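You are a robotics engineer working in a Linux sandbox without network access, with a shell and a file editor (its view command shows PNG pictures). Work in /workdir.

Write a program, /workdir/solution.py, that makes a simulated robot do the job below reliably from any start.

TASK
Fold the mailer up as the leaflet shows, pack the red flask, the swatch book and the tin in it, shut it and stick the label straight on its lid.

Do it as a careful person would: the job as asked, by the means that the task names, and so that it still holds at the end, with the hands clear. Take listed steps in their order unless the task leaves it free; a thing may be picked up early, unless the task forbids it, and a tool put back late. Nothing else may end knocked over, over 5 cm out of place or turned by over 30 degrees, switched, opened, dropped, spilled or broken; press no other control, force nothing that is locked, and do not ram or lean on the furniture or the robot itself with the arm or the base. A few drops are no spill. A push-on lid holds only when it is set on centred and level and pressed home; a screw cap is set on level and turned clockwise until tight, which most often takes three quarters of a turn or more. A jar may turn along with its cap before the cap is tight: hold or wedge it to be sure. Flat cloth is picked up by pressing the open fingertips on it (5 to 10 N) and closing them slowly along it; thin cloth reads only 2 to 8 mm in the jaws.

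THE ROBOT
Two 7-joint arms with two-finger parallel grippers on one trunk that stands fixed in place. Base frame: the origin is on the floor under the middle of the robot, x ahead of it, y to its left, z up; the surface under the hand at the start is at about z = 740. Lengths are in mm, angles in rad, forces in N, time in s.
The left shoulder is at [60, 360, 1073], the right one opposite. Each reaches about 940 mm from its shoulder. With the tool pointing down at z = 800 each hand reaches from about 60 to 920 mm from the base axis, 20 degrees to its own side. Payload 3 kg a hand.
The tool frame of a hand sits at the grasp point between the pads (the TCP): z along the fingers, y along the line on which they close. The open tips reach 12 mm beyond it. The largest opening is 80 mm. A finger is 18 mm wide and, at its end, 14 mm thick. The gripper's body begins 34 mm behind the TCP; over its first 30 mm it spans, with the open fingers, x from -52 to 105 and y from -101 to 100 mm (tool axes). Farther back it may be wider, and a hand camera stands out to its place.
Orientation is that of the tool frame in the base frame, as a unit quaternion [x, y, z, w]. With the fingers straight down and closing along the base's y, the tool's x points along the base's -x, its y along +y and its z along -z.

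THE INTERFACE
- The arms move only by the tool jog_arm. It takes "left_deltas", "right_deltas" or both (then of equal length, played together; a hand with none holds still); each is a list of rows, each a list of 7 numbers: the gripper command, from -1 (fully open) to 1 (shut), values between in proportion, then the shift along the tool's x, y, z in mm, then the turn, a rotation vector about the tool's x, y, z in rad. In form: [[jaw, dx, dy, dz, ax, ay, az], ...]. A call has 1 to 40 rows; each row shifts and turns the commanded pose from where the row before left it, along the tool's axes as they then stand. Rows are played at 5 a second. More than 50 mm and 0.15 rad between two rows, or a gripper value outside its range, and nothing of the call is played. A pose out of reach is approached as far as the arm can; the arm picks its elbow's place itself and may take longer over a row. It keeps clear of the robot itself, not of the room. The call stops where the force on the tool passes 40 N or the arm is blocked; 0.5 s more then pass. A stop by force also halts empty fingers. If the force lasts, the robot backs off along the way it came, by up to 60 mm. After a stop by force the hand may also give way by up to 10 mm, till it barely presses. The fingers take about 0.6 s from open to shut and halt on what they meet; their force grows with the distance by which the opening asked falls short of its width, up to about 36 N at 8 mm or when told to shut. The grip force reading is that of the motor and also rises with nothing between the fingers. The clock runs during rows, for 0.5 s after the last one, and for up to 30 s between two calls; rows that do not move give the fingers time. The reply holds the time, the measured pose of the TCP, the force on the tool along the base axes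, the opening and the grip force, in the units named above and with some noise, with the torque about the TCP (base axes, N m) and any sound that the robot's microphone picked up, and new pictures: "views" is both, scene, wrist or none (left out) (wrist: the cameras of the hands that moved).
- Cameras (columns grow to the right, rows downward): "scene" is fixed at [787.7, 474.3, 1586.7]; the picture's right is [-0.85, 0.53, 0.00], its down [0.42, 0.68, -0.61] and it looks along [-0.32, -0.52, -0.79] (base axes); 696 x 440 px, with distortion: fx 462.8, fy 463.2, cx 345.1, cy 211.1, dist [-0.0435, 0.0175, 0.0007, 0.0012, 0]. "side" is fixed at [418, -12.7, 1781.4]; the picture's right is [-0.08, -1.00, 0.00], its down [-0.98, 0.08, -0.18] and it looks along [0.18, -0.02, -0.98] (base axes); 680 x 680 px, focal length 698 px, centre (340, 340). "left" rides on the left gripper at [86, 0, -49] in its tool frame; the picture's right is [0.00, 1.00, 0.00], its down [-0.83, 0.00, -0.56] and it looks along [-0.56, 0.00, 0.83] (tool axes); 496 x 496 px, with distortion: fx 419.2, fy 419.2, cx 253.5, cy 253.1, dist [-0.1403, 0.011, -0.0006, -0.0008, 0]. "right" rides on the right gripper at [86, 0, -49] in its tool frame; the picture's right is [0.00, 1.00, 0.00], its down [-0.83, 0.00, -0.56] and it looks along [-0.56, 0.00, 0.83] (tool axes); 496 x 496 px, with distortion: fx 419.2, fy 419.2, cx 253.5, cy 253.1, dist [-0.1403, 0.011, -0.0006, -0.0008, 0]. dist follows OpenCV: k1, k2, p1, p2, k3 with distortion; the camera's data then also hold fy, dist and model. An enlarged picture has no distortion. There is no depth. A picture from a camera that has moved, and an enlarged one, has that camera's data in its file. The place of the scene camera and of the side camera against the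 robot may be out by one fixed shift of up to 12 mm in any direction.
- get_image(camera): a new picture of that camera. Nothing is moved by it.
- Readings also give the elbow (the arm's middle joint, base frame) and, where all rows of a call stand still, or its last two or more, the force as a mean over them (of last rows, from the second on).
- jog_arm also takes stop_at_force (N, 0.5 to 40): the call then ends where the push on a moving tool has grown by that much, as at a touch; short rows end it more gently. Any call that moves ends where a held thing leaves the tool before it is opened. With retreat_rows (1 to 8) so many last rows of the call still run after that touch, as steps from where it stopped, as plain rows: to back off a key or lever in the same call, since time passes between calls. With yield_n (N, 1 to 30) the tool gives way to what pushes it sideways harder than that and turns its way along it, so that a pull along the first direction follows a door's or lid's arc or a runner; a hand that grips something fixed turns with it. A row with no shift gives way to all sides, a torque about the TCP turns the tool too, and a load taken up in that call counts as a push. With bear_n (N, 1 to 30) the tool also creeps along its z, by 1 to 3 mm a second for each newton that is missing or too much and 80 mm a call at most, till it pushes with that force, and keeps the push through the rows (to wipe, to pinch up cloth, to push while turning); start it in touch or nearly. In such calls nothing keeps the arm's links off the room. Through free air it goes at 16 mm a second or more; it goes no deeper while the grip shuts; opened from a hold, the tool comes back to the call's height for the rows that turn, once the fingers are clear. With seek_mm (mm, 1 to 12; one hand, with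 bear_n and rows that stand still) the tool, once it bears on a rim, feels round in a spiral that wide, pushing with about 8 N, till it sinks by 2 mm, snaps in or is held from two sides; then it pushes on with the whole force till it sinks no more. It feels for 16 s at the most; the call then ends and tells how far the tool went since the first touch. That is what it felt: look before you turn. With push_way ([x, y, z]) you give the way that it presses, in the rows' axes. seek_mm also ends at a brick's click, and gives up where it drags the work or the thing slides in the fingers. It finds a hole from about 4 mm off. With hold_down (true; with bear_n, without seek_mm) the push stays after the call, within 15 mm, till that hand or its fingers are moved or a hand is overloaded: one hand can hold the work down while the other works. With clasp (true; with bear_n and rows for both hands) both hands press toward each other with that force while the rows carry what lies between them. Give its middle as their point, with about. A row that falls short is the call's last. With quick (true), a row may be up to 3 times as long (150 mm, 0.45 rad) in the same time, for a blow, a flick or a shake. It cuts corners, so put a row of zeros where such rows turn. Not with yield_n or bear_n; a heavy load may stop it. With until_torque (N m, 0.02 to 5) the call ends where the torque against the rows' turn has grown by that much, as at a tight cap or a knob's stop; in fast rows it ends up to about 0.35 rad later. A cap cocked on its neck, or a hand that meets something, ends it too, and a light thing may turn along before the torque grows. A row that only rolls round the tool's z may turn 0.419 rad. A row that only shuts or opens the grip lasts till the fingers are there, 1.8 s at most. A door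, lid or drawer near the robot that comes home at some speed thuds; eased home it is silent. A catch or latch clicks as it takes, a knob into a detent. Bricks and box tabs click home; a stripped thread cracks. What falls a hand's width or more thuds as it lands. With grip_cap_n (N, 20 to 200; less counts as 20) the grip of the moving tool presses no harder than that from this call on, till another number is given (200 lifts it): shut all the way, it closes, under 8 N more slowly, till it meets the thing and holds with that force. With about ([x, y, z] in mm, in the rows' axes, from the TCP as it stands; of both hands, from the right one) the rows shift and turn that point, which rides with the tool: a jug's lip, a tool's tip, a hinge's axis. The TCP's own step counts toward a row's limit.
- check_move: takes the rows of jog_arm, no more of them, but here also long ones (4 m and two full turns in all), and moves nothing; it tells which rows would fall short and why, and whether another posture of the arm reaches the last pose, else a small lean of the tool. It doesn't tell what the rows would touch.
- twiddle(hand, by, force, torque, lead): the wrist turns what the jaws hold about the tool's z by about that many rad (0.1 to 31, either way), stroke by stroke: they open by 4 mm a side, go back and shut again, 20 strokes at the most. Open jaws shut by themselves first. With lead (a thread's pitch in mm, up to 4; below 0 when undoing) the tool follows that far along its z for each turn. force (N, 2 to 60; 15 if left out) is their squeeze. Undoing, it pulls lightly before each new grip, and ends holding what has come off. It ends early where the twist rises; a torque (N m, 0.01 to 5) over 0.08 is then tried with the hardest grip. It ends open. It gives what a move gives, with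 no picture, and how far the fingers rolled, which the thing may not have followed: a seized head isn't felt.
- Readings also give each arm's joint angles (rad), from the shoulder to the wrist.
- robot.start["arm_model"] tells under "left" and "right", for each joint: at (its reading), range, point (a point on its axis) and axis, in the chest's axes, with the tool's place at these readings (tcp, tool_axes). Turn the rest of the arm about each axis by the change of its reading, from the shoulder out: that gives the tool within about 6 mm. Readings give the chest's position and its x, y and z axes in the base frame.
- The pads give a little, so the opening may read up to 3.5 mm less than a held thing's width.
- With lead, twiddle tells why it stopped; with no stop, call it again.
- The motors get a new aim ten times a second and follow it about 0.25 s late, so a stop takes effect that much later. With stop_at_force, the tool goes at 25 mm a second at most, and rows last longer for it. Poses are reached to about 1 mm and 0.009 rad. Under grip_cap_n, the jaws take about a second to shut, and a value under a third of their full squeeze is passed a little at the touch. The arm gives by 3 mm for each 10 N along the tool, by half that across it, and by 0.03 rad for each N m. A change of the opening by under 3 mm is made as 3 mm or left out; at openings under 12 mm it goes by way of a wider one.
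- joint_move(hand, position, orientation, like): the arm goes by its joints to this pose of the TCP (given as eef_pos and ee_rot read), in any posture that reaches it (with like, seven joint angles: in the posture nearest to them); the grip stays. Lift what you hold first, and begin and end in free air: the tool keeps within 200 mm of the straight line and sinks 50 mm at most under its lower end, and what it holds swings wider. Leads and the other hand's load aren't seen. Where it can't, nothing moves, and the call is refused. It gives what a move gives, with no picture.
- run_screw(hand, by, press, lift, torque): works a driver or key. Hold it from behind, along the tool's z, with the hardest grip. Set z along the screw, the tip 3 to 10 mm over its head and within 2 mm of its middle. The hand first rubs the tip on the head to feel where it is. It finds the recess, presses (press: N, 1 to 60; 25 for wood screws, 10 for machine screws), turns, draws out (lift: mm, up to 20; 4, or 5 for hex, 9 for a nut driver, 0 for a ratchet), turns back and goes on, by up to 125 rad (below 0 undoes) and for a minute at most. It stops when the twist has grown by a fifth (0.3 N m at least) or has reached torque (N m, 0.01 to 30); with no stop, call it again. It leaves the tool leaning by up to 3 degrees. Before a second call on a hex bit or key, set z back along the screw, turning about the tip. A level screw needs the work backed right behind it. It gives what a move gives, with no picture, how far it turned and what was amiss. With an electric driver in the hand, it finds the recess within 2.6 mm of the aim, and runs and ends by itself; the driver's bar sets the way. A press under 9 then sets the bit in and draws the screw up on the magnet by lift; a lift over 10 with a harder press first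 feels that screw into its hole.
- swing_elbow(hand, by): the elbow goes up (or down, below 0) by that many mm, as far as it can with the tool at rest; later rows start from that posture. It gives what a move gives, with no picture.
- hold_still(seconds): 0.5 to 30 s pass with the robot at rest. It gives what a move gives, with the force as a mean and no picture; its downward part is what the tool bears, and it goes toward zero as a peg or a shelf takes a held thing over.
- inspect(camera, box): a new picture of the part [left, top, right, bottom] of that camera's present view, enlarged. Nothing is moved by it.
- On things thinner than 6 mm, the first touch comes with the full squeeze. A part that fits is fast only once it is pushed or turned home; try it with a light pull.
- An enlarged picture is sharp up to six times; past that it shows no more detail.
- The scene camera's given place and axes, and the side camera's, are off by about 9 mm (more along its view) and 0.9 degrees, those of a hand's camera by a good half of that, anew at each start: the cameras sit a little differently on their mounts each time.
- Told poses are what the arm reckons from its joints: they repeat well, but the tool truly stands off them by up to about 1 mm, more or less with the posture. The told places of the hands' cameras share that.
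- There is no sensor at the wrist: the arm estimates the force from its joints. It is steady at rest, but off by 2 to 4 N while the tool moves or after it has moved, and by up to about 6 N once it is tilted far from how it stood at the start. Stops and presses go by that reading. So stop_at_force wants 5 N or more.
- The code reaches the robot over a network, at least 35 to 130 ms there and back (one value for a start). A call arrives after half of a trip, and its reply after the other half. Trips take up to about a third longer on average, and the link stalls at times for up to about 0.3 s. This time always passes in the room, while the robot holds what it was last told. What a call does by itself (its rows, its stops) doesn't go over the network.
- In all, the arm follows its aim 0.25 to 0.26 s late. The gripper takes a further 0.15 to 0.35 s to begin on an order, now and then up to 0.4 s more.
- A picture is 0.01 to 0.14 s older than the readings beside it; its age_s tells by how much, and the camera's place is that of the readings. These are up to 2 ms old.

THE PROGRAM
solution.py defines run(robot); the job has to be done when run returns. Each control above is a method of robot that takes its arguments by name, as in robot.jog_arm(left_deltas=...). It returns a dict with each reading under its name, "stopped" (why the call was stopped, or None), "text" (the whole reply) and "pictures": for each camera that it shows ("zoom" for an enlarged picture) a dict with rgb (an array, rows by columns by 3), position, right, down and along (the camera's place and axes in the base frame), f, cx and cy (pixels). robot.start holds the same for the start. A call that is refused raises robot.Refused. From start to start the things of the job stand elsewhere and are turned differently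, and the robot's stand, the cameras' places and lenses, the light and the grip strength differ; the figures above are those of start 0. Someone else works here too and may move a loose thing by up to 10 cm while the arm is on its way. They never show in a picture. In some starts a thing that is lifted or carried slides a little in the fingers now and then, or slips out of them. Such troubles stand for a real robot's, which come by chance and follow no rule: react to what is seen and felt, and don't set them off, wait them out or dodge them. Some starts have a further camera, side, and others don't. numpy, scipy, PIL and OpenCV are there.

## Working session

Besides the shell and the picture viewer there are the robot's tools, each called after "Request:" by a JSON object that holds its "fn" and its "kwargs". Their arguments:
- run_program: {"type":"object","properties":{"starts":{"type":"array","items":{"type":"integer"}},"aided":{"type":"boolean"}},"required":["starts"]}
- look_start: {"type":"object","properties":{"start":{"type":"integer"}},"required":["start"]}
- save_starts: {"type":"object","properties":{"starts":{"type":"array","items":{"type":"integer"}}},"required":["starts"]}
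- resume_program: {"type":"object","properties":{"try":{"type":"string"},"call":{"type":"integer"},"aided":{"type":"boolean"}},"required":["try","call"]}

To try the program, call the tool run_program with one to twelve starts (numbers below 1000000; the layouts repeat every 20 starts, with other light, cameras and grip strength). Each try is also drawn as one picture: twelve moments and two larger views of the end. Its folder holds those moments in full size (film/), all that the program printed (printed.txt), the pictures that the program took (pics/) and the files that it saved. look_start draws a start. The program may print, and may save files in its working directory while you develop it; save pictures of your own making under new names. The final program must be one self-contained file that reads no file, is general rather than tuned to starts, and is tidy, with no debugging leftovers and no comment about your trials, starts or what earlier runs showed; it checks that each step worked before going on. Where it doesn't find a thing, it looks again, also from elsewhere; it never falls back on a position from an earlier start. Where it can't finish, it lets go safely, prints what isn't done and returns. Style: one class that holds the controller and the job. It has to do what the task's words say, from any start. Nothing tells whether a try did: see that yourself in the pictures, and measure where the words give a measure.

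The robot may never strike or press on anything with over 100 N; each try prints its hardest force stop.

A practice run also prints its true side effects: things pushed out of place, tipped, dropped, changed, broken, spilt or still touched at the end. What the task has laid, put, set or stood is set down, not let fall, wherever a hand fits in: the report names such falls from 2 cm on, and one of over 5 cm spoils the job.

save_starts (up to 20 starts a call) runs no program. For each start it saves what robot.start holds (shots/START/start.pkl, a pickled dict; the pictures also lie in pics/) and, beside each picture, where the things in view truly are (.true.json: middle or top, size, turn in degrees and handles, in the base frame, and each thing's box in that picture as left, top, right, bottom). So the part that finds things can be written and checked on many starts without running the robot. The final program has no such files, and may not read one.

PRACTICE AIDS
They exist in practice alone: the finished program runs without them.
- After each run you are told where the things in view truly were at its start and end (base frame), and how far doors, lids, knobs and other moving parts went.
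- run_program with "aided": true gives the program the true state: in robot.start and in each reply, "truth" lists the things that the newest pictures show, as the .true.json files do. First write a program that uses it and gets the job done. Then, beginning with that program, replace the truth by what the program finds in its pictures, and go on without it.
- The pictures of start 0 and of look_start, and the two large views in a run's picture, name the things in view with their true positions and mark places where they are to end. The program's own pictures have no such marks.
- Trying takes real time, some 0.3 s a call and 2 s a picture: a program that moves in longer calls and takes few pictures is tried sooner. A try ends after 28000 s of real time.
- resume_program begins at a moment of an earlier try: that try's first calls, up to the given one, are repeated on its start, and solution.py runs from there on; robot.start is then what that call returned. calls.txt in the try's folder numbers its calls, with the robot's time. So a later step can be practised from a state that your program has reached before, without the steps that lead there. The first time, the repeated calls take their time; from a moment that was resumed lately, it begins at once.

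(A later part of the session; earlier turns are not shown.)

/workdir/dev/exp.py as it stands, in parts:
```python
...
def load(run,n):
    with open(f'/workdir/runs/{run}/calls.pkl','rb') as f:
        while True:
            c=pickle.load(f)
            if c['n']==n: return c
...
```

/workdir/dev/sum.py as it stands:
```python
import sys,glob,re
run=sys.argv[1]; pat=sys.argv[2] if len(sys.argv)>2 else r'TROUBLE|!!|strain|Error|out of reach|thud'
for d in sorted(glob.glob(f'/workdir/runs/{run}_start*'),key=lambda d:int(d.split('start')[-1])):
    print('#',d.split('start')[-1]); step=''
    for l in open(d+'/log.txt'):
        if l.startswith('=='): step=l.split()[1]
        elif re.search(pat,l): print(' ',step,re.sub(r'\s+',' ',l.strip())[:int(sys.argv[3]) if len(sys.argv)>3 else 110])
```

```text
truly, at the end (base frame, mm): mailer middle [397.0, 120.0, 741.0], turned -114.0 degrees; red flask middle [418.0, 166.0, 752.0], turned -113.0 degrees; mailer inside top [400.0, 118.0, 743.0], turned -114.0 degrees; swatch book middle [379.0, 76.0, 751.0], turned 67.0 degrees; tin middle [386.0, 124.0, 752.0], turned -34.0 degrees; label middle [387.0, 99.0, 796.0], turned -113.0 degrees; mailer left wall top middle [433.0, 202.0, 797.0], turned to 81.1 degrees (shut 90.0, open 0.0); mailer lid middle [397.0, 120.0, 794.0], turned to 91.5 degrees (shut 90.0, open 0.0); mailer left lid wing middle [429.0, 192.0, 774.0], turned to 97.8 degrees (shut 90.0, open 0.0); mailer left inner wall middle [431.0, 199.0, 771.0], turned to 98.0 degrees (shut 90.0, open 0.0); mailer front wall middle [345.0, 143.0, 769.0], turned to 89.3 degrees (shut 90.0, open 0.0); mailer left outer wall middle [434.0, 206.0, 769.0], turned to 89.6 degrees (shut 90.0, open 0.0); mailer tuck flap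 middle [347.0, 141.0, 768.0], turned to 88.0 degrees (shut 90.0, open 0.0); mailer left back ear middle [461.0, 190.0, 767.0], turned to 89.5 degrees (shut 90.0, open 0.0); mailer left front ear middle [403.0, 215.0, 768.0], turned to 89.5 degrees (shut 90.0, open 0.0); mailer right wall top middle [361.0, 37.0, 797.0], turned to 79.9 degrees (shut 90.0, open 0.0)
truly, parts that move: mailer right lid wing turns from 90 (shut) to 0 (open) degrees: 0 at the start, 0 to 158.2 on the way, 94 at the end; mailer tuck flap turns from 90 (shut) to 0 (open) degrees: -0 at the start, -1.2 to 121.2 on the way, 88 at the end; mailer lid turns from 90 (shut) to 0 (open) degrees: 0 at the start, -34.2 to 91.5 on the way, 91.5 at the end; mailer right back ear turns from 90 (shut) to 0 (open) degrees: -0 at the start, -23.1 to 140.4 on the way, 89.5 at the end; mailer back wall turns from 90 (shut) to 0 (open) degrees: -0.1 at the start, -0.1 to 144.5 on the way, 90.9 at the end; mailer left lid wing turns from 90 (shut) to 0 (open) degrees: 0 at the start, -0.1 to 163.4 on the way, 97.8 at the end; mailer right outer wall turns from 90 (shut) to 0 (open) degrees: 0 at the start, 0 to 90.5 on the way, 89.6 at the end; mailer right wall top turns from 90 (shut) to 0 (open) degrees: -0 at the start, -0 to 82 on the way, 79.9 at the end
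The mailer is folded, packed, shut and labelled.

start 26: the program ran to its end; ended at 1130 s after 570 calls; force stops 0; side effects: none; picture: runs/107_start26/film.png
truly, at the start (base frame, mm): mailer middle [372.0, -3.0, 741.0], turned -82.0 degrees; red flask middle [372.0, 249.0, 749.0], turned 68.0 degrees; mailer inside top [376.0, -3.0, 743.0], turned -82.0 degrees; swatch book middle [538.0, 309.0, 748.0], turned 114.0 degrees; tin middle [430.0, 347.0, 749.0], turned 151.0 degrees; label middle [320.0, -363.0, 815.0], turned -101.0 degrees; mailer right lid wing middle [552.0, -81.0, 741.0], turned to 0.0 degrees (shut 90.0, open 0.0); mailer right back ear middle [469.0, -106.0, 741.0], turned to 0.0 degrees (shut 90.0, open 0.0); mailer right inner wall middle [397.0, -184.0, 741.0], turned to 0.0 degrees (shut 90.0, open 0.0); mailer leaflet middle [785.0, -106.0, 873.0], turned -91.0 degrees; mailer right wall top middle [393.0, -154.0, 741.0], turned to 0.0 degrees (shut 90.0, open 0.0); mailer right outer wall middle [388.0, -123.0, 741.0], turned to -0.0 degrees (shut 90.0, open 0.0); mailer lid middle [537.0, 20.0, 741.0], turned to -0.0 degrees (shut 90.0, open 0.0); mailer back wall middle [455.0, 8.0, 741.0], turned to -0.0 degrees (shut 90.0, open 0.0); mailer tuck flap middle [615.0, 30.0, 741.0], turned to -0.0 degrees (shut 90.0, open 0.0); mailer right front ear middle [306.0, -128.0, 741.0], turned to -0.0 degrees (shut 90.0, open 0.0)
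truly, at the end (base frame, mm): mailer middle [485.0, 92.0, 741.0], turned -106.0 degrees; red flask middle [500.0, 139.0, 752.0], turned 68.0 degrees; mailer inside top [489.0, 90.0, 743.0], turned -106.0 degrees; swatch book middle [471.0, 42.0, 751.0], turned 74.0 degrees; tin middle [472.0, 94.0, 752.0], turned 164.0 degrees; label middle [478.0, 71.0, 796.0], turned -106.0 degrees; mailer right wall top middle [459.0, 5.0, 797.0], turned to 79.8 degrees (shut 90.0, open 0.0); mailer right lid wing middle [462.0, 15.0, 774.0], turned to 95.7 degrees (shut 90.0, open 0.0); mailer right inner wall middle [460.0, 9.0, 771.0], turned to 99.4 degrees (shut 90.0, open 0.0); mailer right outer wall middle [458.0, 2.0, 769.0], turned to 89.6 degrees (shut 90.0, open 0.0); mailer front wall middle [430.0, 108.0, 769.0], turned to 89.4 degrees (shut 90.0, open 0.0); mailer tuck flap middle [433.0, 107.0, 768.0], turned to 88.0 degrees (shut 90.0, open 0.0); mailer lid middle [485.0, 91.0, 794.0], turned to 91.5 degrees (shut 90.0, open 0.0); mailer back wall middle [539.0, 76.0, 769.0], turned to 90.9 degrees (shut 90.0, open 0.0); mailer left wall top middle [510.0, 178.0, 797.0], turned to 81.4 degrees (shut 90.0, open 0.0); mailer left front ear middle [480.0, 187.0, 768.0], turned to 89.5 degrees (shut 90.0, open 0.0)
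truly, parts that move: mailer right lid wing turns from 90 (shut) to 0 (open) degrees: 0 at the start, 0 to 160 on the way, 95.7 at the end; mailer right back ear turns from 90 (shut) to 0 (open) degrees: 0 at the start, -21.2 to 138.2 on the way, 89.5 at the end; mailer right inner wall turns from 90 (shut) to 0 (open) degrees: 0 at the start, 0 to 121.5 on the way, 99.4 at the end; mailer right wall top turns from 90 (shut) to 0 (open) degrees: 0 at the start, 0 to 82.7 on the way, 79.8 at the end; mailer right outer wall turns from 90 (shut) to 0 (open) degrees: -0 at the start, -0 to 90.5 on the way, 89.6 at the end; mailer lid turns from 90 (shut) to 0 (open) degrees: -0 at the start, -34.2 to 91.5 on the way, 91.5 at the end; mailer back wall turns from 90 (shut) to 0 (open) degrees: -0 at the start, -0 to 143.9 on the way, 90.9 at the end; mailer tuck flap turns from 90 (shut) to 0 (open) degrees: -0 at the start, -0.3 to 117.8 on the way, 88 at the end
The mailer is folded, packed, shut and labelled.

start 28: the program ran to its end; ended at 1196 s after 594 calls; force stops 0; side effects: none; picture: runs/107_start28/film.png
truly, at the start (base frame, mm): mailer middle [395.0, -37.0, 742.0], turned -104.0 degrees; red flask middle [326.0, 192.0, 749.0], turned -82.0 degrees; mailer inside top [399.0, -38.0, 743.0], turned -104.0 degrees; swatch book middle [539.0, 206.0, 748.0], turned -167.0 degrees; tin middle [553.0, 74.0, 749.0], turned -110.0 degrees; label middle [421.0, -436.0, 815.0], turned -97.0 degrees; label feeder middle [466.0, -442.0, 777.0], turned -97.0 degrees; mailer right lid wing middle [533.0, -176.0, 742.0], turned to 0.0 degrees (shut 90.0, open 0.0); mailer left inner wall middle [438.0, 140.0, 742.0], turned to 0.0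 degrees (shut 90.0, open 0.0); mailer right back ear middle [448.0, -168.0, 742.0], turned to -0.0 degrees (shut 90.0, open 0.0); mailer left wall top middle [431.0, 111.0, 742.0], turned to -0.0 degrees (shut 90.0, open 0.0); mailer left back ear middle [503.0, 55.0, 742.0], turned to -0.0 degrees (shut 90.0, open 0.0); mailer left outer wall middle [424.0, 81.0, 742.0], turned to 0.0 degrees (shut 90.0, open 0.0); mailer tuck flap middle [633.0, -95.0, 741.0], turned to -0.0 degrees (shut 90.0, open 0.0); mailer left lid wing middle [582.0, 22.0, 742.0], turned to 0.0 degrees (shut 90.0, open 0.0); mailer lid middle [556.0, -76.0, 742.0], turned to 0.0 degrees (shut 90.0, open 0.0)
truly, at the end (base frame, mm): mailer middle [437.0, -88.0, 741.0], turned -78.0 degrees; red flask middle [425.0, -40.0, 752.0], turned -78.0 degrees; mailer inside top [441.0, -88.0, 743.0], turned -78.0 degrees; swatch book middle [447.0, -138.0, 751.0], turned -78.0 degrees; tin middle [426.0, -95.0, 752.0], turned -98.0 degrees; label middle [436.0, -110.0, 796.0], turned -78.0 degrees; mailer right wall top middle [456.0, -177.0, 797.0], turned to 78.4 degrees (shut 90.0, open 0.0); mailer right lid wing middle [454.0, -167.0, 774.0], turned to 95.3 degrees (shut 90.0, open 0.0); mailer right inner wall middle [455.0, -173.0, 771.0], turned to 100.7 degrees (shut 90.0, open 0.0); mailer right outer wall middle [457.0, -180.0, 769.0], turned to 89.6 degrees (shut 90.0, open 0.0); mailer front wall middle [381.0, -100.0, 769.0], turned to 89.3 degrees (shut 90.0, open 0.0); mailer tuck flap middle [384.0, -100.0, 768.0], turned to 88.2 degrees (shut 90.0, open 0.0); mailer right front ear middle [425.0, -183.0, 768.0], turned to 89.5 degrees (shut 90.0, open 0.0); mailer right back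 ear middle [486.0, -170.0, 767.0], turned to 89.5 degrees (shut 90.0, open 0.0); mailer lid middle [438.0, -88.0, 794.0], turned to 91.3 degrees (shut 90.0, open 0.0); mailer back wall middle [492.0, -77.0, 769.0], turned to 91.0 degrees (shut 90.0, open 0.0)
truly, parts that move: mailer right lid wing turns from 90 (shut) to 0 (open) degrees: 0 at the start, 0 to 159.1 on the way, 95.3 at the end; mailer left inner wall turns from 90 (shut) to 0 (open) degrees: 0 at the start, 0 to 108.4 on the way, 98.8 at the end; mailer right back ear turns from 90 (shut) to 0 (open) degrees: -0 at the start, -26.1 to 138.5 on the way, 89.5 at the end; mailer left wall top turns from 90 (shut) to 0 (open) degrees: -0 at the start, -0 to 99.1 on the way, 80.4 at the end; mailer left back ear turns from 90 (shut) to 0 (open) degrees: -0 at the start, -26.1 to 141 on the way, 89.5 at the end; mailer left outer wall turns from 90 (shut) to 0 (open) degrees: 0 at the start, 0 to 90.5 on the way, 89.6 at the end; mailer tuck flap turns from 90 (shut) to 0 (open) degrees: -0 at the start, -1.2 to 120.7 on the way, 88.2 at the end; mailer left lid wing turns from 90 (shut) to 0 (open) degrees: 0 at the start, 0 to 161.3 on the way, 96 at the end
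The mailer is folded, packed, shut and labelled.

start 29: the program ran to its end; ended at 1181 s after 568 calls; force stops 1, the hardest at 40 N; side effects: none; picture: runs/107_start29/film.png
truly, at the start (base frame, mm): mailer middle [481.0, 54.0, 741.0], turned -94.0 degrees; red flask middle [348.0, 179.0, 749.0], turned 140.0 degrees; mailer inside top [485.0, 53.0, 743.0], turned -94.0 degrees; swatch book middle [406.0, 342.0, 748.0], turned 98.0 degrees; tin middle [611.0, 351.0, 749.0], turned -1.0 degrees; label middle [544.0, -384.0, 815.0], turned -53.0 degrees; mailer right outer wall middle [472.0, -67.0, 741.0], turned to -0.0 degrees (shut 90.0, open 0.0); mailer right wall top middle [469.0, -98.0, 741.0], turned to 0.0 degrees (shut 90.0, open 0.0); mailer right inner wall middle [467.0, -128.0, 741.0], turned to 0.0 degrees (shut 90.0, open 0.0); mailer right back ear middle [555.0, -67.0, 741.0], turned to 0.0 degrees (shut 90.0, open 0.0); mailer right front ear middle [390.0, -55.0, 741.0], turned to -0.0 degrees (shut 90.0, open 0.0); mailer back wall middle [565.0, 47.0, 741.0], turned to -0.0 degrees (shut 90.0, open 0.0); mailer front wall middle [397.0, 60.0, 741.0], turned to 0.0 degrees (shut 90.0, open 0.0); mailer right lid wing middle [640.0, -61.0, 741.0], turned to 0.0 degrees (shut 90.0, open 0.0); mailer lid middle [647.0, 41.0, 741.0], turned to -0.0 degrees (shut 90.0, open 0.0); mailer left inner wall middle [494.0, 235.0, 741.0], turned to 0.0 degrees (shut 90.0, open 0.0)
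truly, at the end (base frame, mm): mailer middle [538.0, 66.0, 741.0], turned -101.0 degrees; red flask middle [549.0, 116.0, 752.0], turned 73.0 degrees; mailer inside top [542.0, 65.0, 743.0], turned -101.0 degrees; swatch book middle [527.0, 13.0, 751.0], turned -101.0 degrees; tin middle [525.0, 65.0, 752.0], turned 23.0 degrees; label middle [543.0, 47.0, 796.0], turned -102.0 degrees; mailer right wall top middle [520.0, -23.0, 797.0], turned to 76.9 degrees (shut 90.0, open 0.0); mailer front wall middle [482.0, 77.0, 769.0], turned to 89.6 degrees (shut 90.0, open 0.0); mailer tuck flap middle [485.0, 76.0, 768.0], turned to 88.0 degrees (shut 90.0, open 0.0); mailer right lid wing middle [523.0, -13.0, 774.0], turned to 95.5 degrees (shut 90.0, open 0.0); mailer right inner wall middle [521.0, -19.0, 771.0], turned to 102.1 degrees (shut 90.0, open 0.0); mailer right outer wall middle [520.0, -26.0, 769.0], turned to 89.6 degrees (shut 90.0, open 0.0); mailer lid middle [539.0, 66.0, 794.0], turned to 91.5 degrees (shut 90.0, open 0.0); mailer right front ear middle [489.0, -16.0, 768.0], turned to 89.5 degrees (shut 90.0, open 0.0); mailer left wall top middle [555.0, 154.0, 797.0], turned to 83.0 degrees (shut 90.0, open 0.0); mailer left front ear middle [524.0, 161.0, 768.0], turned to 89.5 degrees (shut 90.0, open 0.0)
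truly, parts that move: mailer right outer wall turns from 90 (shut) to 0 (open) degrees: -0 at the start, -0 to 90.5 on the way, 89.6 at the end; mailer right wall top turns from 90 (shut) to 0 (open) degrees: 0 at the start, 0 to 83.5 on the way, 76.9 at the end; mailer right inner wall turns from 90 (shut) to 0 (open) degrees: 0 at the start, 0 to 122.8 on the way, 102.1 at the end; mailer right back ear turns from 90 (shut) to 0 (open) degrees: 0 at the start, -22.8 to 137.7 on the way, 89.5 at the end; mailer right front ear turns from 90 (shut) to 0 (open) degrees: -0 at the start, -2.9 to 132.3 on the way, 89.5 at the end; mailer back wall turns from 90 (shut) to 0 (open) degrees: -0 at the start, -0 to 144.5 on the way, 90.9 at the end; mailer front wall turns from 90 (shut) to 0 (open) degrees: 0 at the start, 0 to 135.9 on the way, 89.6 at the end; mailer right lid wing turns from 90 (shut) to 0 (open) degrees: 0 at the start, 0 to 159.8 on the way, 95.5 at the end
The mailer is folded, packed, shut and labelled.

start 31: the program ran to its end; ended at 1098 s after 560 calls; force stops 0; side effects: none; picture: runs/107_start31/film.png
truly, at the start (base frame, mm): mailer middle [490.0, -27.0, 741.0], turned -103.0 degrees; red flask middle [548.0, 296.0, 749.0], turned 57.0 degrees; mailer inside top [494.0, -28.0, 743.0], turned -103.0 degrees; swatch book middle [666.0, 191.0, 748.0], turned -134.0 degrees; tin middle [761.0, 270.0, 749.0], turned 21.0 degrees; label middle [506.0, -383.0, 815.0], turned -75.0 degrees; mailer left inner wall middle [531.0, 150.0, 741.0], turned to 0.0 degrees (shut 90.0, open 0.0); mailer left wall top middle [524.0, 121.0, 741.0], turned to 0.0 degrees (shut 90.0, open 0.0); mailer left outer wall middle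 [517.0, 91.0, 741.0], turned to -0.0 degrees (shut 90.0, open 0.0); label feeder middle [550.0, -371.0, 777.0], turned -75.0 degrees; mailer left front ear middle [435.0, 103.0, 741.0], turned to -0.0 degrees (shut 90.0, open 0.0); mailer right inner wall middle [448.0, -205.0, 741.0], turned to 0.0 degrees (shut 90.0, open 0.0); mailer right wall top middle [455.0, -175.0, 741.0], turned to 0.0 degrees (shut 90.0, open 0.0); mailer right back ear middle [544.0, -158.0, 741.0], turned to 0.0 degrees (shut 90.0, open 0.0); mailer right outer wall middle [462.0, -145.0, 741.0], turned to -0.0 degrees (shut 90.0, open 0.0); mailer left back ear middle [596.0, 66.0, 741.0], turned to 0.0 degrees (shut 90.0, open 0.0)
truly, at the end (base frame, mm): mailer middle [568.0, 9.0, 741.0], turned -101.0 degrees; red flask middle [582.0, 54.0, 752.0], turned 72.0 degrees; mailer inside top [572.0, 8.0, 743.0], turned -101.0 degrees; swatch book middle [560.0, -41.0, 751.0], turned -100.0 degrees; tin middle [558.0, 7.0, 752.0], turned 40.0 degrees; label middle [563.0, -14.0, 796.0], turned -101.0 degrees; mailer right wall top middle [551.0, -80.0, 797.0], turned to 77.7 degrees (shut 90.0, open 0.0); mailer right lid wing middle [553.0, -70.0, 774.0], turned to 95.0 degrees (shut 90.0, open 0.0); mailer right inner wall middle [552.0, -76.0, 771.0], turned to 101.4 degrees (shut 90.0, open 0.0); mailer right outer wall middle [551.0, -83.0, 769.0], turned to 89.6 degrees (shut 90.0, open 0.0); mailer front wall middle [513.0, 20.0, 769.0], turned to 89.4 degrees (shut 90.0, open 0.0); mailer tuck flap middle [516.0, 19.0, 768.0], turned to 88.0 degrees (shut 90.0, open 0.0); mailer right back ear middle [582.0, -85.0, 767.0], turned to 89.5 degrees (shut 90.0, open 0.0); mailer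 lid middle [569.0, 9.0, 794.0], turned to 91.5 degrees (shut 90.0, open 0.0); mailer back wall middle [624.0, -2.0, 769.0], turned to 90.9 degrees (shut 90.0, open 0.0); mailer left wall top middle [586.0, 97.0, 797.0], turned to 82.2 degrees (shut 90.0, open 0.0)
truly, parts that move: mailer left inner wall turns from 90 (shut) to 0 (open) degrees: 0 at the start, 0 to 104.2 on the way, 97 at the end; mailer left wall top turns from 90 (shut) to 0 (open) degrees: 0 at the start, 0 to 98.9 on the way, 82.2 at the end; mailer left outer wall turns from 90 (shut) to 0 (open) degrees: -0 at the start, -0 to 90.5 on the way, 89.5 at the end; mailer left front ear turns from 90 (shut) to 0 (open) degrees: -0 at the start, -7.3 to 135.8 on the way, 89.5 at the end; mailer right inner wall turns from 90 (shut) to 0 (open) degrees: 0 at the start, 0 to 122.2 on the way, 101.4 at the end; mailer right wall top turns from 90 (shut) to 0 (open) degrees: 0 at the start, 0 to 80.6 on the way, 77.7 at the end; mailer right back ear turns from 90 (shut) to 0 (open) degrees: 0 at the start, -17.2 to 138 on the way, 89.5 at the end; mailer right outer wall turns from 90 (shut) to 0 (open) degrees: -0 at the start, -0 to 90.5 on the way, 89.6 at the end
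The mailer is folded, packed, shut and labelled.

start 32: the program ran to its end; ended at 1269 s after 614 calls; force stops 0; side effects: proof label is still touched; picture: runs/107_start32/film.png
truly, at the start (base frame, mm): mailer middle [435.0, 68.0, 742.0], turned 55.0 degrees; red flask middle [389.0, 490.0, 749.0], turned -97.0 degrees; mailer inside top [432.0, 71.0, 743.0], turned 55.0 degrees; swatch book middle [501.0, 354.0, 748.0], turned -103.0 degrees; tin middle [329.0, 327.0, 749.0], turned -108.0 degrees; label middle [301.0, -288.0, 815.0], turned -55.0 degrees; mailer leaflet middle [771.0, 6.0, 873.0], turned -88.0 degrees; mailer right front ear middle [569.0, 114.0, 742.0], turned to -0.0 degrees (shut 90.0, open 0.0); mailer front wall middle [503.0, 20.0, 742.0], turned to -0.0 degrees (shut 90.0, open 0.0); mailer right outer wall middle [505.0, 167.0, 742.0], turned to 0.0 degrees (shut 90.0, open 0.0); mailer right lid wing middle [357.0, 249.0, 742.0], turned to 0.0 degrees (shut 90.0, open 0.0); mailer right wall top middle [523.0, 192.0, 742.0], turned to -0.0 degrees (shut 90.0, open 0.0); mailer right inner wall middle [540.0, 217.0, 742.0], turned to 0.0 degrees (shut 90.0, open 0.0); mailer right back ear middle [434.0, 210.0, 742.0], turned to -0.0 degrees (shut 90.0, open 0.0); mailer left front ear middle [436.0, -73.0, 742.0], turned to -0.0 degrees (shut 90.0, open 0.0); mailer tuck flap middle [235.0, 210.0, 741.0], turned to -0.0 degrees (shut 90.0, open 0.0)
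truly, at the end (base frame, mm): mailer middle [461.0, 60.0, 741.0], turned -93.0 degrees; red flask middle [463.0, 111.0, 752.0], turned -93.0 degrees; mailer inside top [465.0, 60.0, 743.0], turned -93.0 degrees; swatch book middle [459.0, 11.0, 751.0], turned -93.0 degrees; tin middle [449.0, 58.0, 752.0], turned -143.0 degrees; label middle [490.0, -514.0, 999.0], turned 0.0 degrees; white plug middle [464.0, -620.0, 747.0], turned -90.0 degrees; white plug middle [464.0, -670.0, 747.0], turned -90.0 degrees; white lead middle [335.0, -645.0, 743.0]; label feeder middle [338.0, -262.0, 777.0], turned -55.0 degrees; case cover middle [313.0, 750.0, 788.0], turned -90.0 degrees; mailer left wall top middle [466.0, 150.0, 797.0], turned to 80.7 degrees (shut 90.0, open 0.0); mailer left outer wall middle [466.0, 153.0, 769.0], turned to 89.6 degrees (shut 90.0, open 0.0); mailer left front ear middle [434.0, 152.0, 768.0], turned to 89.5 degrees (shut 90.0, open 0.0); mailer left inner wall middle [466.0, 146.0, 771.0], turned to 98.5 degrees (shut 90.0, open 0.0); mailer left back ear middle [497.0, 148.0, 767.0], turned to 89.5 degrees (shut 90.0, open 0.0)
truly, parts that move: mailer right front ear turns from 90 (shut) to 0 (open) degrees: -0 at the start, -6.2 to 134.3 on the way, 89.5 at the end; mailer front wall turns from 90 (shut) to 0 (open) degrees: -0 at the start, -0 to 137.7 on the way, 89.4 at the end; mailer right outer wall turns from 90 (shut) to 0 (open) degrees: 0 at the start, 0 to 90.5 on the way, 89.5 at the end; mailer right lid wing turns from 90 (shut) to 0 (open) degrees: 0 at the start, 0 to 158.8 on the way, 94.8 at the end; mailer right wall top turns from 90 (shut) to 0 (open) degrees: -0 at the start, -0 to 94.8 on the way, 93.5 at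 the end; mailer right inner wall turns from 90 (shut) to 0 (open) degrees: 0 at the start, 0 to 122.4 on the way, 85.8 at the end; mailer right back ear turns from 90 (shut) to 0 (open) degrees: -0 at the start, -24.4 to 141.1 on the way, 89.5 at the end; mailer left front ear turns from 90 (shut) to 0 (open) degrees: -0 at the start, -6.2 to 133.2 on the way, 89.5 at the end
Not done: pressing the label

start 33: the program ran to its end; ended at 1151 s after 576 calls; force stops 0; side effects: none; picture: runs/107_start33/film.png
truly, at the start (base frame, mm): mailer middle [552.0, 94.0, 742.0], turned -100.0 degrees; red flask middle [508.0, 267.0, 752.0], turned 2.0 degrees; mailer inside top [556.0, 94.0, 743.0], turned -100.0 degrees; swatch book middle [584.0, 389.0, 748.0], turned 172.0 degrees; tin middle [742.0, 284.0, 749.0], turned 12.0 degrees; label middle [555.0, -352.0, 815.0], turned -113.0 degrees; mailer left inner wall middle [582.0, 274.0, 741.0], turned to 0.0 degrees (shut 90.0, open 0.0); mailer left wall top middle [577.0, 244.0, 741.0], turned to 0.0 degrees (shut 90.0, open 0.0); mailer left front ear middle [490.0, 221.0, 741.0], turned to -0.0 degrees (shut 90.0, open 0.0); mailer left outer wall middle [572.0, 214.0, 742.0], turned to -0.0 degrees (shut 90.0, open 0.0); mailer right inner wall middle [522.0, -85.0, 741.0], turned to 0.0 degrees (shut 90.0, open 0.0); mailer right wall top middle [527.0, -55.0, 741.0], turned to 0.0 degrees (shut 90.0, open 0.0); mailer right outer wall middle [532.0, -25.0, 741.0], turned to 0.0 degrees (shut 90.0, open 0.0); mailer right back ear middle [615.0, -33.0, 741.0], turned to 0.0 degrees (shut 90.0, open 0.0); mailer right front ear middle [452.0, -5.0, 742.0], turned to -0.0 degrees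 (shut 90.0, open 0.0); mailer left back ear middle [653.0, 194.0, 742.0], turned to 0.0 degrees (shut 90.0, open 0.0)
truly, at the end (base frame, mm): mailer middle [538.0, 25.0, 741.0], turned -94.0 degrees; red flask middle [545.0, 75.0, 752.0], turned 79.0 degrees; swatch book middle [536.0, -25.0, 751.0], turned -93.0 degrees; tin middle [527.0, 23.0, 752.0], turned 8.0 degrees; label middle [481.0, -514.0, 997.0], turned 0.0 degrees; label feeder middle [596.0, -369.0, 777.0], turned -113.0 degrees; case cover middle [563.0, 700.0, 788.0], turned -90.0 degrees; white lead middle [585.0, -695.0, 743.0]; white plug middle [714.0, -670.0, 747.0], turned -90.0 degrees; short divider middle [750.0, 700.0, 768.0], turned -90.0 degrees; white plug middle [714.0, -720.0, 747.0], turned -90.0 degrees; long divider middle [780.0, 700.0, 768.0], turned -90.0 degrees
truly, parts that move: mailer left inner wall turns from 90 (shut) to 0 (open) degrees: 0 at the start, 0 to 109.5 on the way, 98.8 at the end; mailer left wall top turns from 90 (shut) to 0 (open) degrees: 0 at the start, 0 to 99.2 on the way, 80.4 at the end; mailer left front ear turns from 90 (shut) to 0 (open) degrees: -0 at the start, -5.3 to 135.3 on the way, 89.5 at the end; mailer left outer wall turns from 90 (shut) to 0 (open) degrees: -0 at the start, -0 to 90.5 on the way, 89.6 at the end; mailer right inner wall turns from 90 (shut) to 0 (open) degrees: 0 at the start, 0 to 121.5 on the way, 85.7 at the end; mailer right wall top turns from 90 (shut) to 0 (open) degrees: 0 at the start, 0 to 94.8 on the way, 93.6 at the end; mailer right outer wall turns from 90 (shut) to 0 (open) degrees: 0 at the start, 0 to 90.5 on the way, 89.5 at the end; mailer right back ear turns from 90 (shut) to 0 (open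) degrees: 0 at the start, -17.9 to 137.7 on the way, 89.5 at the end
Not done: pressing the label

start 34: the program ran to its end; ended at 1252 s after 618 calls; force stops 1, the hardest at 40 N; side effects: none; picture: runs/107_start34/film.png
truly, at the start (base frame, mm): mailer middle [398.0, -25.0, 741.0], turned -121.0 degrees; red flask middle [250.0, 207.0, 749.0], turned -6.0 degrees; mailer inside top [402.0, -27.0, 743.0], turned -121.0 degrees; swatch book middle [314.0, 291.0, 748.0], turned 84.0 degrees; tin middle [362.0, 210.0, 749.0], turned 61.0 degrees; label middle [424.0, -334.0, 815.0], turned -115.0 degrees; mailer right lid wing middle [488.0, -200.0, 741.0], turned to 0.0 degrees (shut 90.0, open 0.0); mailer tuck flap middle [607.0, -153.0, 741.0], turned to -0.0 degrees (shut 90.0, open 0.0); mailer lid middle [540.0, -112.0, 741.0], turned to -0.0 degrees (shut 90.0, open 0.0); label feeder middle [464.0, -353.0, 777.0], turned -115.0 degrees; mailer right back ear middle [409.0, -166.0, 741.0], turned to 0.0 degrees (shut 90.0, open 0.0); mailer back wall middle [470.0, -69.0, 741.0], turned to -0.0 degrees (shut 90.0, open 0.0); mailer left lid wing middle [595.0, -25.0, 741.0], turned to 0.0 degrees (shut 90.0, open 0.0); mailer leaflet middle [782.0, -60.0, 873.0], turned -90.0 degrees; mailer right outer wall middle [335.0, -128.0, 741.0], turned to -0.0 degrees (shut 90.0, open 0.0); mailer right wall top middle [319.0, -155.0, 741.0], turned to 0.0 degrees (shut 90.0, open 0.0)
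truly, at the end (base frame, mm): mailer middle [472.0, 68.0, 741.0], turned -93.0 degrees; red flask middle [475.0, 118.0, 752.0], turned -93.0 degrees; mailer inside top [476.0, 68.0, 743.0], turned -93.0 degrees; swatch book middle [471.0, 18.0, 751.0], turned -92.0 degrees; tin middle [461.0, 65.0, 752.0], turned 51.0 degrees; label middle [466.0, 47.0, 796.0], turned -94.0 degrees; mailer right wall top middle [467.0, -22.0, 797.0], turned to 79.1 degrees (shut 90.0, open 0.0); mailer right lid wing middle [468.0, -12.0, 774.0], turned to 94.3 degrees (shut 90.0, open 0.0); mailer right inner wall middle [468.0, -18.0, 771.0], turned to 100.1 degrees (shut 90.0, open 0.0); mailer right outer wall middle [467.0, -25.0, 769.0], turned to 89.6 degrees (shut 90.0, open 0.0); mailer front wall middle [415.0, 71.0, 769.0], turned to 89.3 degrees (shut 90.0, open 0.0); mailer tuck flap middle [418.0, 71.0, 768.0], turned to 88.0 degrees (shut 90.0, open 0.0); mailer right front ear middle [435.0, -20.0, 768.0], turned to 89.5 degrees (shut 90.0, open 0.0); mailer right back ear middle [499.0, -23.0, 767.0], turned to 89.5 degrees (shut 90.0, open 0.0); mailer lid middle [473.0, 68.0, 794.0], turned to 91.5 degrees (shut 90.0, open 0.0); mailer back wall middle [528.0, 65.0, 769.0], turned to 90.9 degrees (shut 90.0, open 0.0)
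truly, parts that move: mailer right lid wing turns from 90 (shut) to 0 (open) degrees: 0 at the start, 0 to 158.2 on the way, 94.3 at the end; mailer tuck flap turns from 90 (shut) to 0 (open) degrees: -0 at the start, -1.2 to 120.4 on the way, 88 at the end; mailer lid turns from 90 (shut) to 0 (open) degrees: -0 at the start, -35.1 to 91.5 on the way, 91.5 at the end; mailer right back ear turns from 90 (shut) to 0 (open) degrees: 0 at the start, -24.8 to 139.5 on the way, 89.5 at the end; mailer back wall turns from 90 (shut) to 0 (open) degrees: -0 at the start, -0 to 145.2 on the way, 90.9 at the end; mailer left lid wing turns from 90 (shut) to 0 (open) degrees: 0 at the start, -0.2 to 162.3 on the way, 97.2 at the end; mailer right outer wall turns from 90 (shut) to 0 (open) degrees: -0 at the start, -0 to 90.5 on the way, 89.6 at the end; mailer right wall top turns from 90 (shut) to 0 (open) degrees: 0 at the start, 0 to 82.2 on the way, 79.1 at the end
The mailer is folded, packed, shut and labelled.

start 36: the program ran to its end; ended at 1116 s after 555 calls; force stops 0; side effects: none; picture: runs/107_start36/film.png
truly, at the start (base frame, mm): mailer middle [364.0, -5.0, 741.0], turned -105.0 degrees; red flask middle [509.0, 312.0, 749.0], turned -167.0 degrees; mailer inside top [368.0, -6.0, 743.0], turned -105.0 degrees; swatch book middle [512.0, 443.0, 748.0], turned 175.0 degrees; tin middle [400.0, 291.0, 749.0], turned 143.0 degrees; label middle [537.0, -234.0, 815.0], turned -121.0 degrees; mailer tuck flap middle [601.0, -69.0, 741.0], turned to -0.0 degrees (shut 90.0, open 0.0); mailer leaflet middle [805.0, 114.0, 873.0], turned -85.0 degrees; mailer lid middle [525.0, -49.0, 741.0], turned to -0.0 degrees (shut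 90.0, open 0.0); mailer left lid wing middle [553.0, 50.0, 741.0], turned to 0.0 degrees (shut 90.0, open 0.0); label feeder middle [575.0, -257.0, 777.0], turned -121.0 degrees; mailer right lid wing middle [499.0, -147.0, 741.0], turned to 0.0 degrees (shut 90.0, open 0.0); mailer back wall middle [446.0, -27.0, 741.0], turned to -0.0 degrees (shut 90.0, open 0.0); mailer left back ear middle [474.0, 84.0, 741.0], turned to 0.0 degrees (shut 90.0, open 0.0); mailer right back ear middle [414.0, -137.0, 741.0], turned to 0.0 degrees (shut 90.0, open 0.0); mailer left inner wall middle [412.0, 171.0, 741.0], turned to 0.0 degrees (shut 90.0, open 0.0)
truly, at the end (base frame, mm): mailer middle [485.0, 110.0, 741.0], turned -85.0 degrees; red flask middle [485.0, 159.0, 752.0], turned 89.0 degrees; mailer inside top [489.0, 110.0, 743.0], turned -85.0 degrees; swatch book middle [491.0, 60.0, 751.0], turned -84.0 degrees; tin middle [475.0, 105.0, 752.0], turned 88.0 degrees; label middle [488.0, -514.0, 998.0], turned 0.0 degrees; white plug middle [514.0, -620.0, 747.0], turned -90.0 degrees; white plug middle [514.0, -670.0, 747.0], turned -90.0 degrees; white lead middle [385.0, -645.0, 743.0]; label feeder middle [575.0, -257.0, 777.0], turned -121.0 degrees; mailer left wall top middle [477.0, 199.0, 797.0], turned to 82.7 degrees (shut 90.0, open 0.0); mailer left outer wall middle [476.0, 203.0, 769.0], turned to 89.5 degrees (shut 90.0, open 0.0); mailer left back ear middle [508.0, 202.0, 767.0], turned to 89.5 degrees (shut 90.0, open 0.0); mailer left inner wall middle [477.0, 196.0, 770.0], turned to 96.5 degrees (shut 90.0, open 0.0); mailer left front ear middle [445.0, 196.0, 768.0], turned to 89.5 degrees (shut 90.0, open 0.0); mailer left lid wing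 middle [478.0, 189.0, 774.0], turned to 97.5 degrees (shut 90.0, open 0.0)
truly, parts that move: mailer tuck flap turns from 90 (shut) to 0 (open) degrees: -0 at the start, -1.2 to 120.2 on the way, 88 at the end; mailer lid turns from 90 (shut) to 0 (open) degrees: -0 at the start, -35.6 to 91.5 on the way, 91.5 at the end; mailer left lid wing turns from 90 (shut) to 0 (open) degrees: 0 at the start, 0 to 163.5 on the way, 97.5 at the end; mailer right lid wing turns from 90 (shut) to 0 (open) degrees: 0 at the start, 0 to 159.8 on the way, 95.3 at the end; mailer back wall turns from 90 (shut) to 0 (open) degrees: -0 at the start, -0 to 144.7 on the way, 90.9 at the end; mailer left back ear turns from 90 (shut) to 0 (open) degrees: 0 at the start, -23.4 to 139.2 on the way, 89.5 at the end; mailer right back ear turns from 90 (shut) to 0 (open) degrees: 0 at the start, -23.4 to 136.9 on the way, 89.5 at the end; mailer left inner wall turns from 90 (shut) to 0 (open) degrees: 0 at the start, 0 to 98.2 on the way, 96.5 at the end
Not done: pressing the label
```

```bash
cd /workdir; python dev/sum.py 107 'TROUBLE|!!|strain|Error|out of reach|thud|BACKOFF' 130 | grep -v "left the tool" | head -90; for s in 23 24 32 33 36 25 26 28 29 31 34; do echo "#$s $(python -c "
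import pickle
for k in (14,):
    try: print(pickle.load(open('runs/107_start$s/state%d.pkl'%k,'rb'))[1]['slant'], pickle.load(open('runs/107_start$s/state%d.pkl'%k,'rb'))[0])
    except Exception as e: print('-')
") $(grep '== 1[345]' runs/107_start$s/log.txt | sed 's/.*(//' | tr '\n' ' ')"; done
```

```text
# 21
  2 !![129] stopped in row 12 (right hand): the arm was blocked (hand on something outside); the commanded pose is now the measured on
  2 [129] t=253 TROUBLE stopped in row 12 (right hand): the arm was blocked (hand on something outside); l:[ 1 50 51] F[ 1 -1 -3] o0 r
  2 !![171] stopped in row 4 (left hand): the force on the tool passed its limit at 40 N (the readings are from after the stop); the c
  2 [171] t=332 TROUBLE stopped in row 4 (left hand): the force on the tool passed its limit at 40 N (th l:[ 0 221 27] F[ 0 -2 -2] o9 
# 23
  13 ~[509] left hand out of reach, approached as far as the arm can: row 1 (row 1: the arm would meet the other arm; short by 18.0 mm 
  13 ~[510] left hand out of reach, approached as far as the arm can: row 1 (row 1: the arm would meet the other arm; short by 19.0 mm 
  13 ~[511] left hand out of reach, approached as far as the arm can: row 1 (row 1: the arm would meet the other arm; short by 19.0 mm 
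  13 ~[512] left hand out of reach, approached as far as the arm can: row 1 (row 1: the arm would meet the other arm; short by 19.0 mm 
  13 ~[513] left hand out of reach, approached as far as the arm can: row 1 (row 1: the arm would meet the other arm; short by 19.0 mm 
  13 [513] t=1022 TROUBLE a path is out of reach | tu=91 li=88 rwi=94 ll=98 ba=91 lwi=96 rbe=90 lbe=90 rwa=90 rl=101 rt=78 lwa=90 lt=82
  13 ~[520] left hand out of reach, approached as far as the arm can: row 1 (row 1: the arm would meet the other arm; short by 16.0 mm 
  13 ~[521] left hand out of reach, approached as far as the arm can: row 1 (row 1: the arm would meet the other arm; short by 18.0 mm 
  13 ~[522] left hand out of reach, approached as far as the arm can: row 1 (row 1: the arm would meet the other arm; short by 18.0 mm 
  13 ~[523] left hand out of reach, approached as far as the arm can: row 1 (row 1: the arm would meet the other arm; short by 18.0 mm 
  13 ~[524] left hand out of reach, approached as far as the arm can: row 1 (row 1: the arm would meet the other arm; short by 18.0 mm 
  13 [524] t=1043 TROUBLE a path is out of reach | tu=91 li=88 rwi=94 ll=98 ba=91 lwi=96 rbe=90 lbe=90 rwa=90 rl=101 rt=78 lwa=90 lt=82
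# 24
  8 ~[378] left hand out of reach, approached as far as the arm can: row 30 (row 30: the arm would meet the other arm; short by 3.0 mm
  15 [543] t=1135 TROUBLE the label isn't straight on the lid l:[-67 0 204] F[-2 1 -2] o0 r:[ 22 -123 188] F[ 2 1 -4] o16 | rbe=90 rwa=
  15 [564] t=1171 TROUBLE the label isn't straight on the lid l:[-68 -1 204] F[ 0 0 -3] o0 | rbe=90 rwa=90 rt=94 rl=86 rwi=96 ba=91 rfe
# 25
  11 ~[455] left hand out of reach, approached as far as the arm can: row 4 (row 4: the arm would meet the robot's body; short by 9.0 m
  11 strain[455] left 163 put_aside
  11 ~[457] left hand out of reach, approached as far as the arm can: row 1 (row 1: the arm would meet the robot's body; short by 17.0 
  11 ~[458] left hand out of reach, approached as far as the arm can: row 1 (row 1: the arm would meet the robot's body; short by 16.0 
  11 ~[459] left hand out of reach, approached as far as the arm can: row 1 (row 1: the arm would meet the robot's body; short by 16.0 
  11 ~[460] left hand out of reach, approached as far as the arm can: row 1 (row 1: the arm would meet the robot's body; short by 16.0 
  11 ~[461] left hand out of reach, approached as far as the arm can: row 1 (row 1: the arm would meet the robot's body; short by 16.0 
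  11 [461] t=958 TROUBLE a path is out of reach l:[-116 -186 113] F[0 1 0] o62 | rwi=94 tu=71 li=-14 rbe=90 ba=91 lwi=98 rwa=90 rt=80 r
  11 strain[474] left 197 put_aside
# 26
  14 ~[535] left hand out of reach, approached as far as the arm can: row 4 (row 4: joint 2, 7 at its end (1 is at the shoulder); short
  14 ~[536] left hand out of reach, approached as far as the arm can: row 1 (row 1: joint 2, 7 at its end (1 is at the shoulder); short
  14 ~[537] left hand out of reach, approached as far as the arm can: row 1 (row 1: joint 2, 7 at its end (1 is at the shoulder); short
  14 ~[538] left hand out of reach, approached as far as the arm can: row 1 (row 1: joint 2, 7 at its end (1 is at the shoulder); short
  14 ~[539] left hand out of reach, approached as far as the arm can: row 1 (row 1: joint 2, 7 at its end (1 is at the shoulder); short
  14 [539] t=1077 TROUBLE a path is out of reach | rwi=96 rbe=90 rl=99 rt=81 rwa=90 li=89 ba=91 tu=91 rfe=90 lbe=90 lwi=96 lwa=90 lt=81
# 28
  2 ~[132] right hand out of reach, approached as far as the arm can: row 1 (row 1: the arm would meet the robot's body; short by 18.0
  2 ~[133] right hand out of reach, approached as far as the arm can: row 1 (row 1: the arm would meet the robot's body; short by 27.0
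  2 ~[134] right hand out of reach, approached as far as the arm can: row 1 (row 1: the arm would meet the robot's body; short by 27.0
  2 ~[135] right hand out of reach, approached as far as the arm can: row 1 (row 1: the arm would meet the robot's body; short by 27.0
  2 ~[136] right hand out of reach, approached as far as the arm can: row 1 (row 1: the arm would meet the robot's body; short by 27.0
  14 ~[570] right hand out of reach, approached as far as the arm can: row 4 (row 4: the arm would meet the other arm; short by 12.0 mm
# 29
  2 ~[94] left hand out of reach, approached as far as the arm can: row 4 (row 4: joint 5, 6 at its end (1 is at the shoulder); short 
  11 !![452] stopped in row 4 (left hand): the force on the tool passed its limit at 40 N (the readings are from after the stop); the c
  11 [452] t=964 TROUBLE stopped in row 4 (left hand): the force on the tool passed its limit at 40 N (th l:[-300 30 30] F[1 1 3] o62 |
  14 ~[547] left hand out of reach, approached as far as the arm can: row 15 (row 15: joint 2, 7 at its end (1 is at the shoulder); sho
# 31
  14 ~[528] left hand out of reach, approached as far as the arm can: row 2 (row 2: joint 2, 7 at its end (1 is at the shoulder); short
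  14 ~[529] left hand out of reach, approached as far as the arm can: row 1 (row 1: joint 2, 7 at its end (1 is at the shoulder); short
  14 ~[530] left hand out of reach, approached as far as the arm can: row 1 (row 1: joint 2, 7 at its end (1 is at the shoulder); short
  14 ~[531] left hand out of reach, approached as far as the arm can: row 1 (row 1: joint 2, 7 at its end (1 is at the shoulder); short
  14 ~[532] left hand out of reach, approached as far as the arm can: row 1 (row 1: joint 2, 7 at its end (1 is at the shoulder); short
  14 [532] t=1048 TROUBLE a path is out of reach | ll=97 lt=82 lwa=90 lfe=90 rl=101 rt=78 rbe=90 rwa=90 lbe=90 rwi=95 rfe=90 ba=91 li=7
# 32
  4 [188] t=394 TROUBLE the tin isn't in the fingers r:[-293 -224 19] F[0 1 2] o0 | fr=82 rbe=-11 lfe=78 ba=75 li=-15 lbe=78 err [-0.2
  14 strain[573] right 145 lay_label
  15 [589] t=1227 TROUBLE the label isn't straight on the lid l:[-67 -1 203] F[-1 1 2] o0 r:[ 22 -124 189] F[1 2 1] o16 | rfe=90 fr=89 
  15 [610] t=1263 TROUBLE the label isn't straight on the lid l:[-67 0 204] F[0 1 0] o0 | rfe=90 fr=89 rwa=90 rwi=95 rt=94 rl=86 rbe=90
# 33
  15 [551] t=1110 TROUBLE the label isn't straight on the lid l:[-66 0 203] F[ 1 -1 -1] o0 r:[ 23 -124 189] F[-1 0 -1] o16 | ll=99 lt=8
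  15 [572] t=1145 TROUBLE the label isn't straight on the lid l:[-67 -1 204] F[1 0 0] o0 | ll=99 lt=80 lfe=90 lwa=90 rl=86 rt=94 rwa=90
# 34
  1 !![51] stopped in row 3 (right hand): the force on the tool passed its limit at 40 N (the readings are from after the stop); the c
  1 [51] t=84 TROUBLE stopped in row 3 (right hand): the force on the tool passed its limit at 40 N (t l:[ 28 -147 53] F[1 1 0] o80 r:
  9 strain[434] left 179 put_aside
  14 [591] t=1199 TROUBLE the mailer isn't seen as expected l:[290 -42 204] F[-1 3 2] o0 | rwi=94 tu=91 li=89 rbe=90 ba=91 lwi=97 rwa=9
# 36
  15 [530] t=1074 TROUBLE the label isn't straight on the lid l:[-66 0 203] F[0 3 1] o0 r:[ 22 -124 188] F[ 1 -2 -2] o16 | tu=88 li=92 
  15 [551] t=1110 TROUBLE the label isn't straight on the lid l:[-66 -1 203] F[0 3 0] o0 | tu=88 li=92 lwi=98 rwi=95 ba=91 lbe=90 rbe=9
#23 - call 503, t=1002, 02:24) call 515, t=1026, 02:24) 
#24 65 519 call 505, t=1054, 02:25) call 519, t=1087, 02:26) call 537, t=1127, 02:27) call 551, t=1150, 02:28) 
#32 65 565 call 551, t=1147, 02:28) call 565, t=1181, 02:29) call 583, t=1219, 02:31) call 597, t=1242, 02:32) 
#33 65 527 call 513, t=1032, 02:25) call 527, t=1065, 02:26) call 545, t=1102, 02:28) call 559, t=1124, 02:28) 
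#36 65 506 call 492, t=995, 02:24) call 506, t=1029, 02:25) call 524, t=1066, 02:27) call 538, t=1089, 02:27) 
#25 35 552 call 538, t=1103, 02:28) call 552, t=1135, 02:29) call 570, t=1174, 02:30) 
#26 -35 527 call 513, t=1021, 02:26) call 527, t=1053, 02:27) call 541, t=1084, 02:28) call 558, t=1122, 02:29) 
#28 -35 567 call 553, t=1120, 02:27) call 567, t=1152, 02:28) call 585, t=1188, 02:29) 
#29 -58 539 call 525, t=1083, 02:27) call 539, t=1118, 02:28) call 559, t=1173, 02:31) 
#31 -50 520 call 506, t=991, 02:25) call 520, t=1024, 02:26) call 534, t=1054, 02:27) call 551, t=1090, 02:28) 
#34 -58 591 call 577, t=1167, 02:29) call 591, t=1199, 02:30) call 595, t=1207, 02:30) call 612, t=1244, 02:32) 
```

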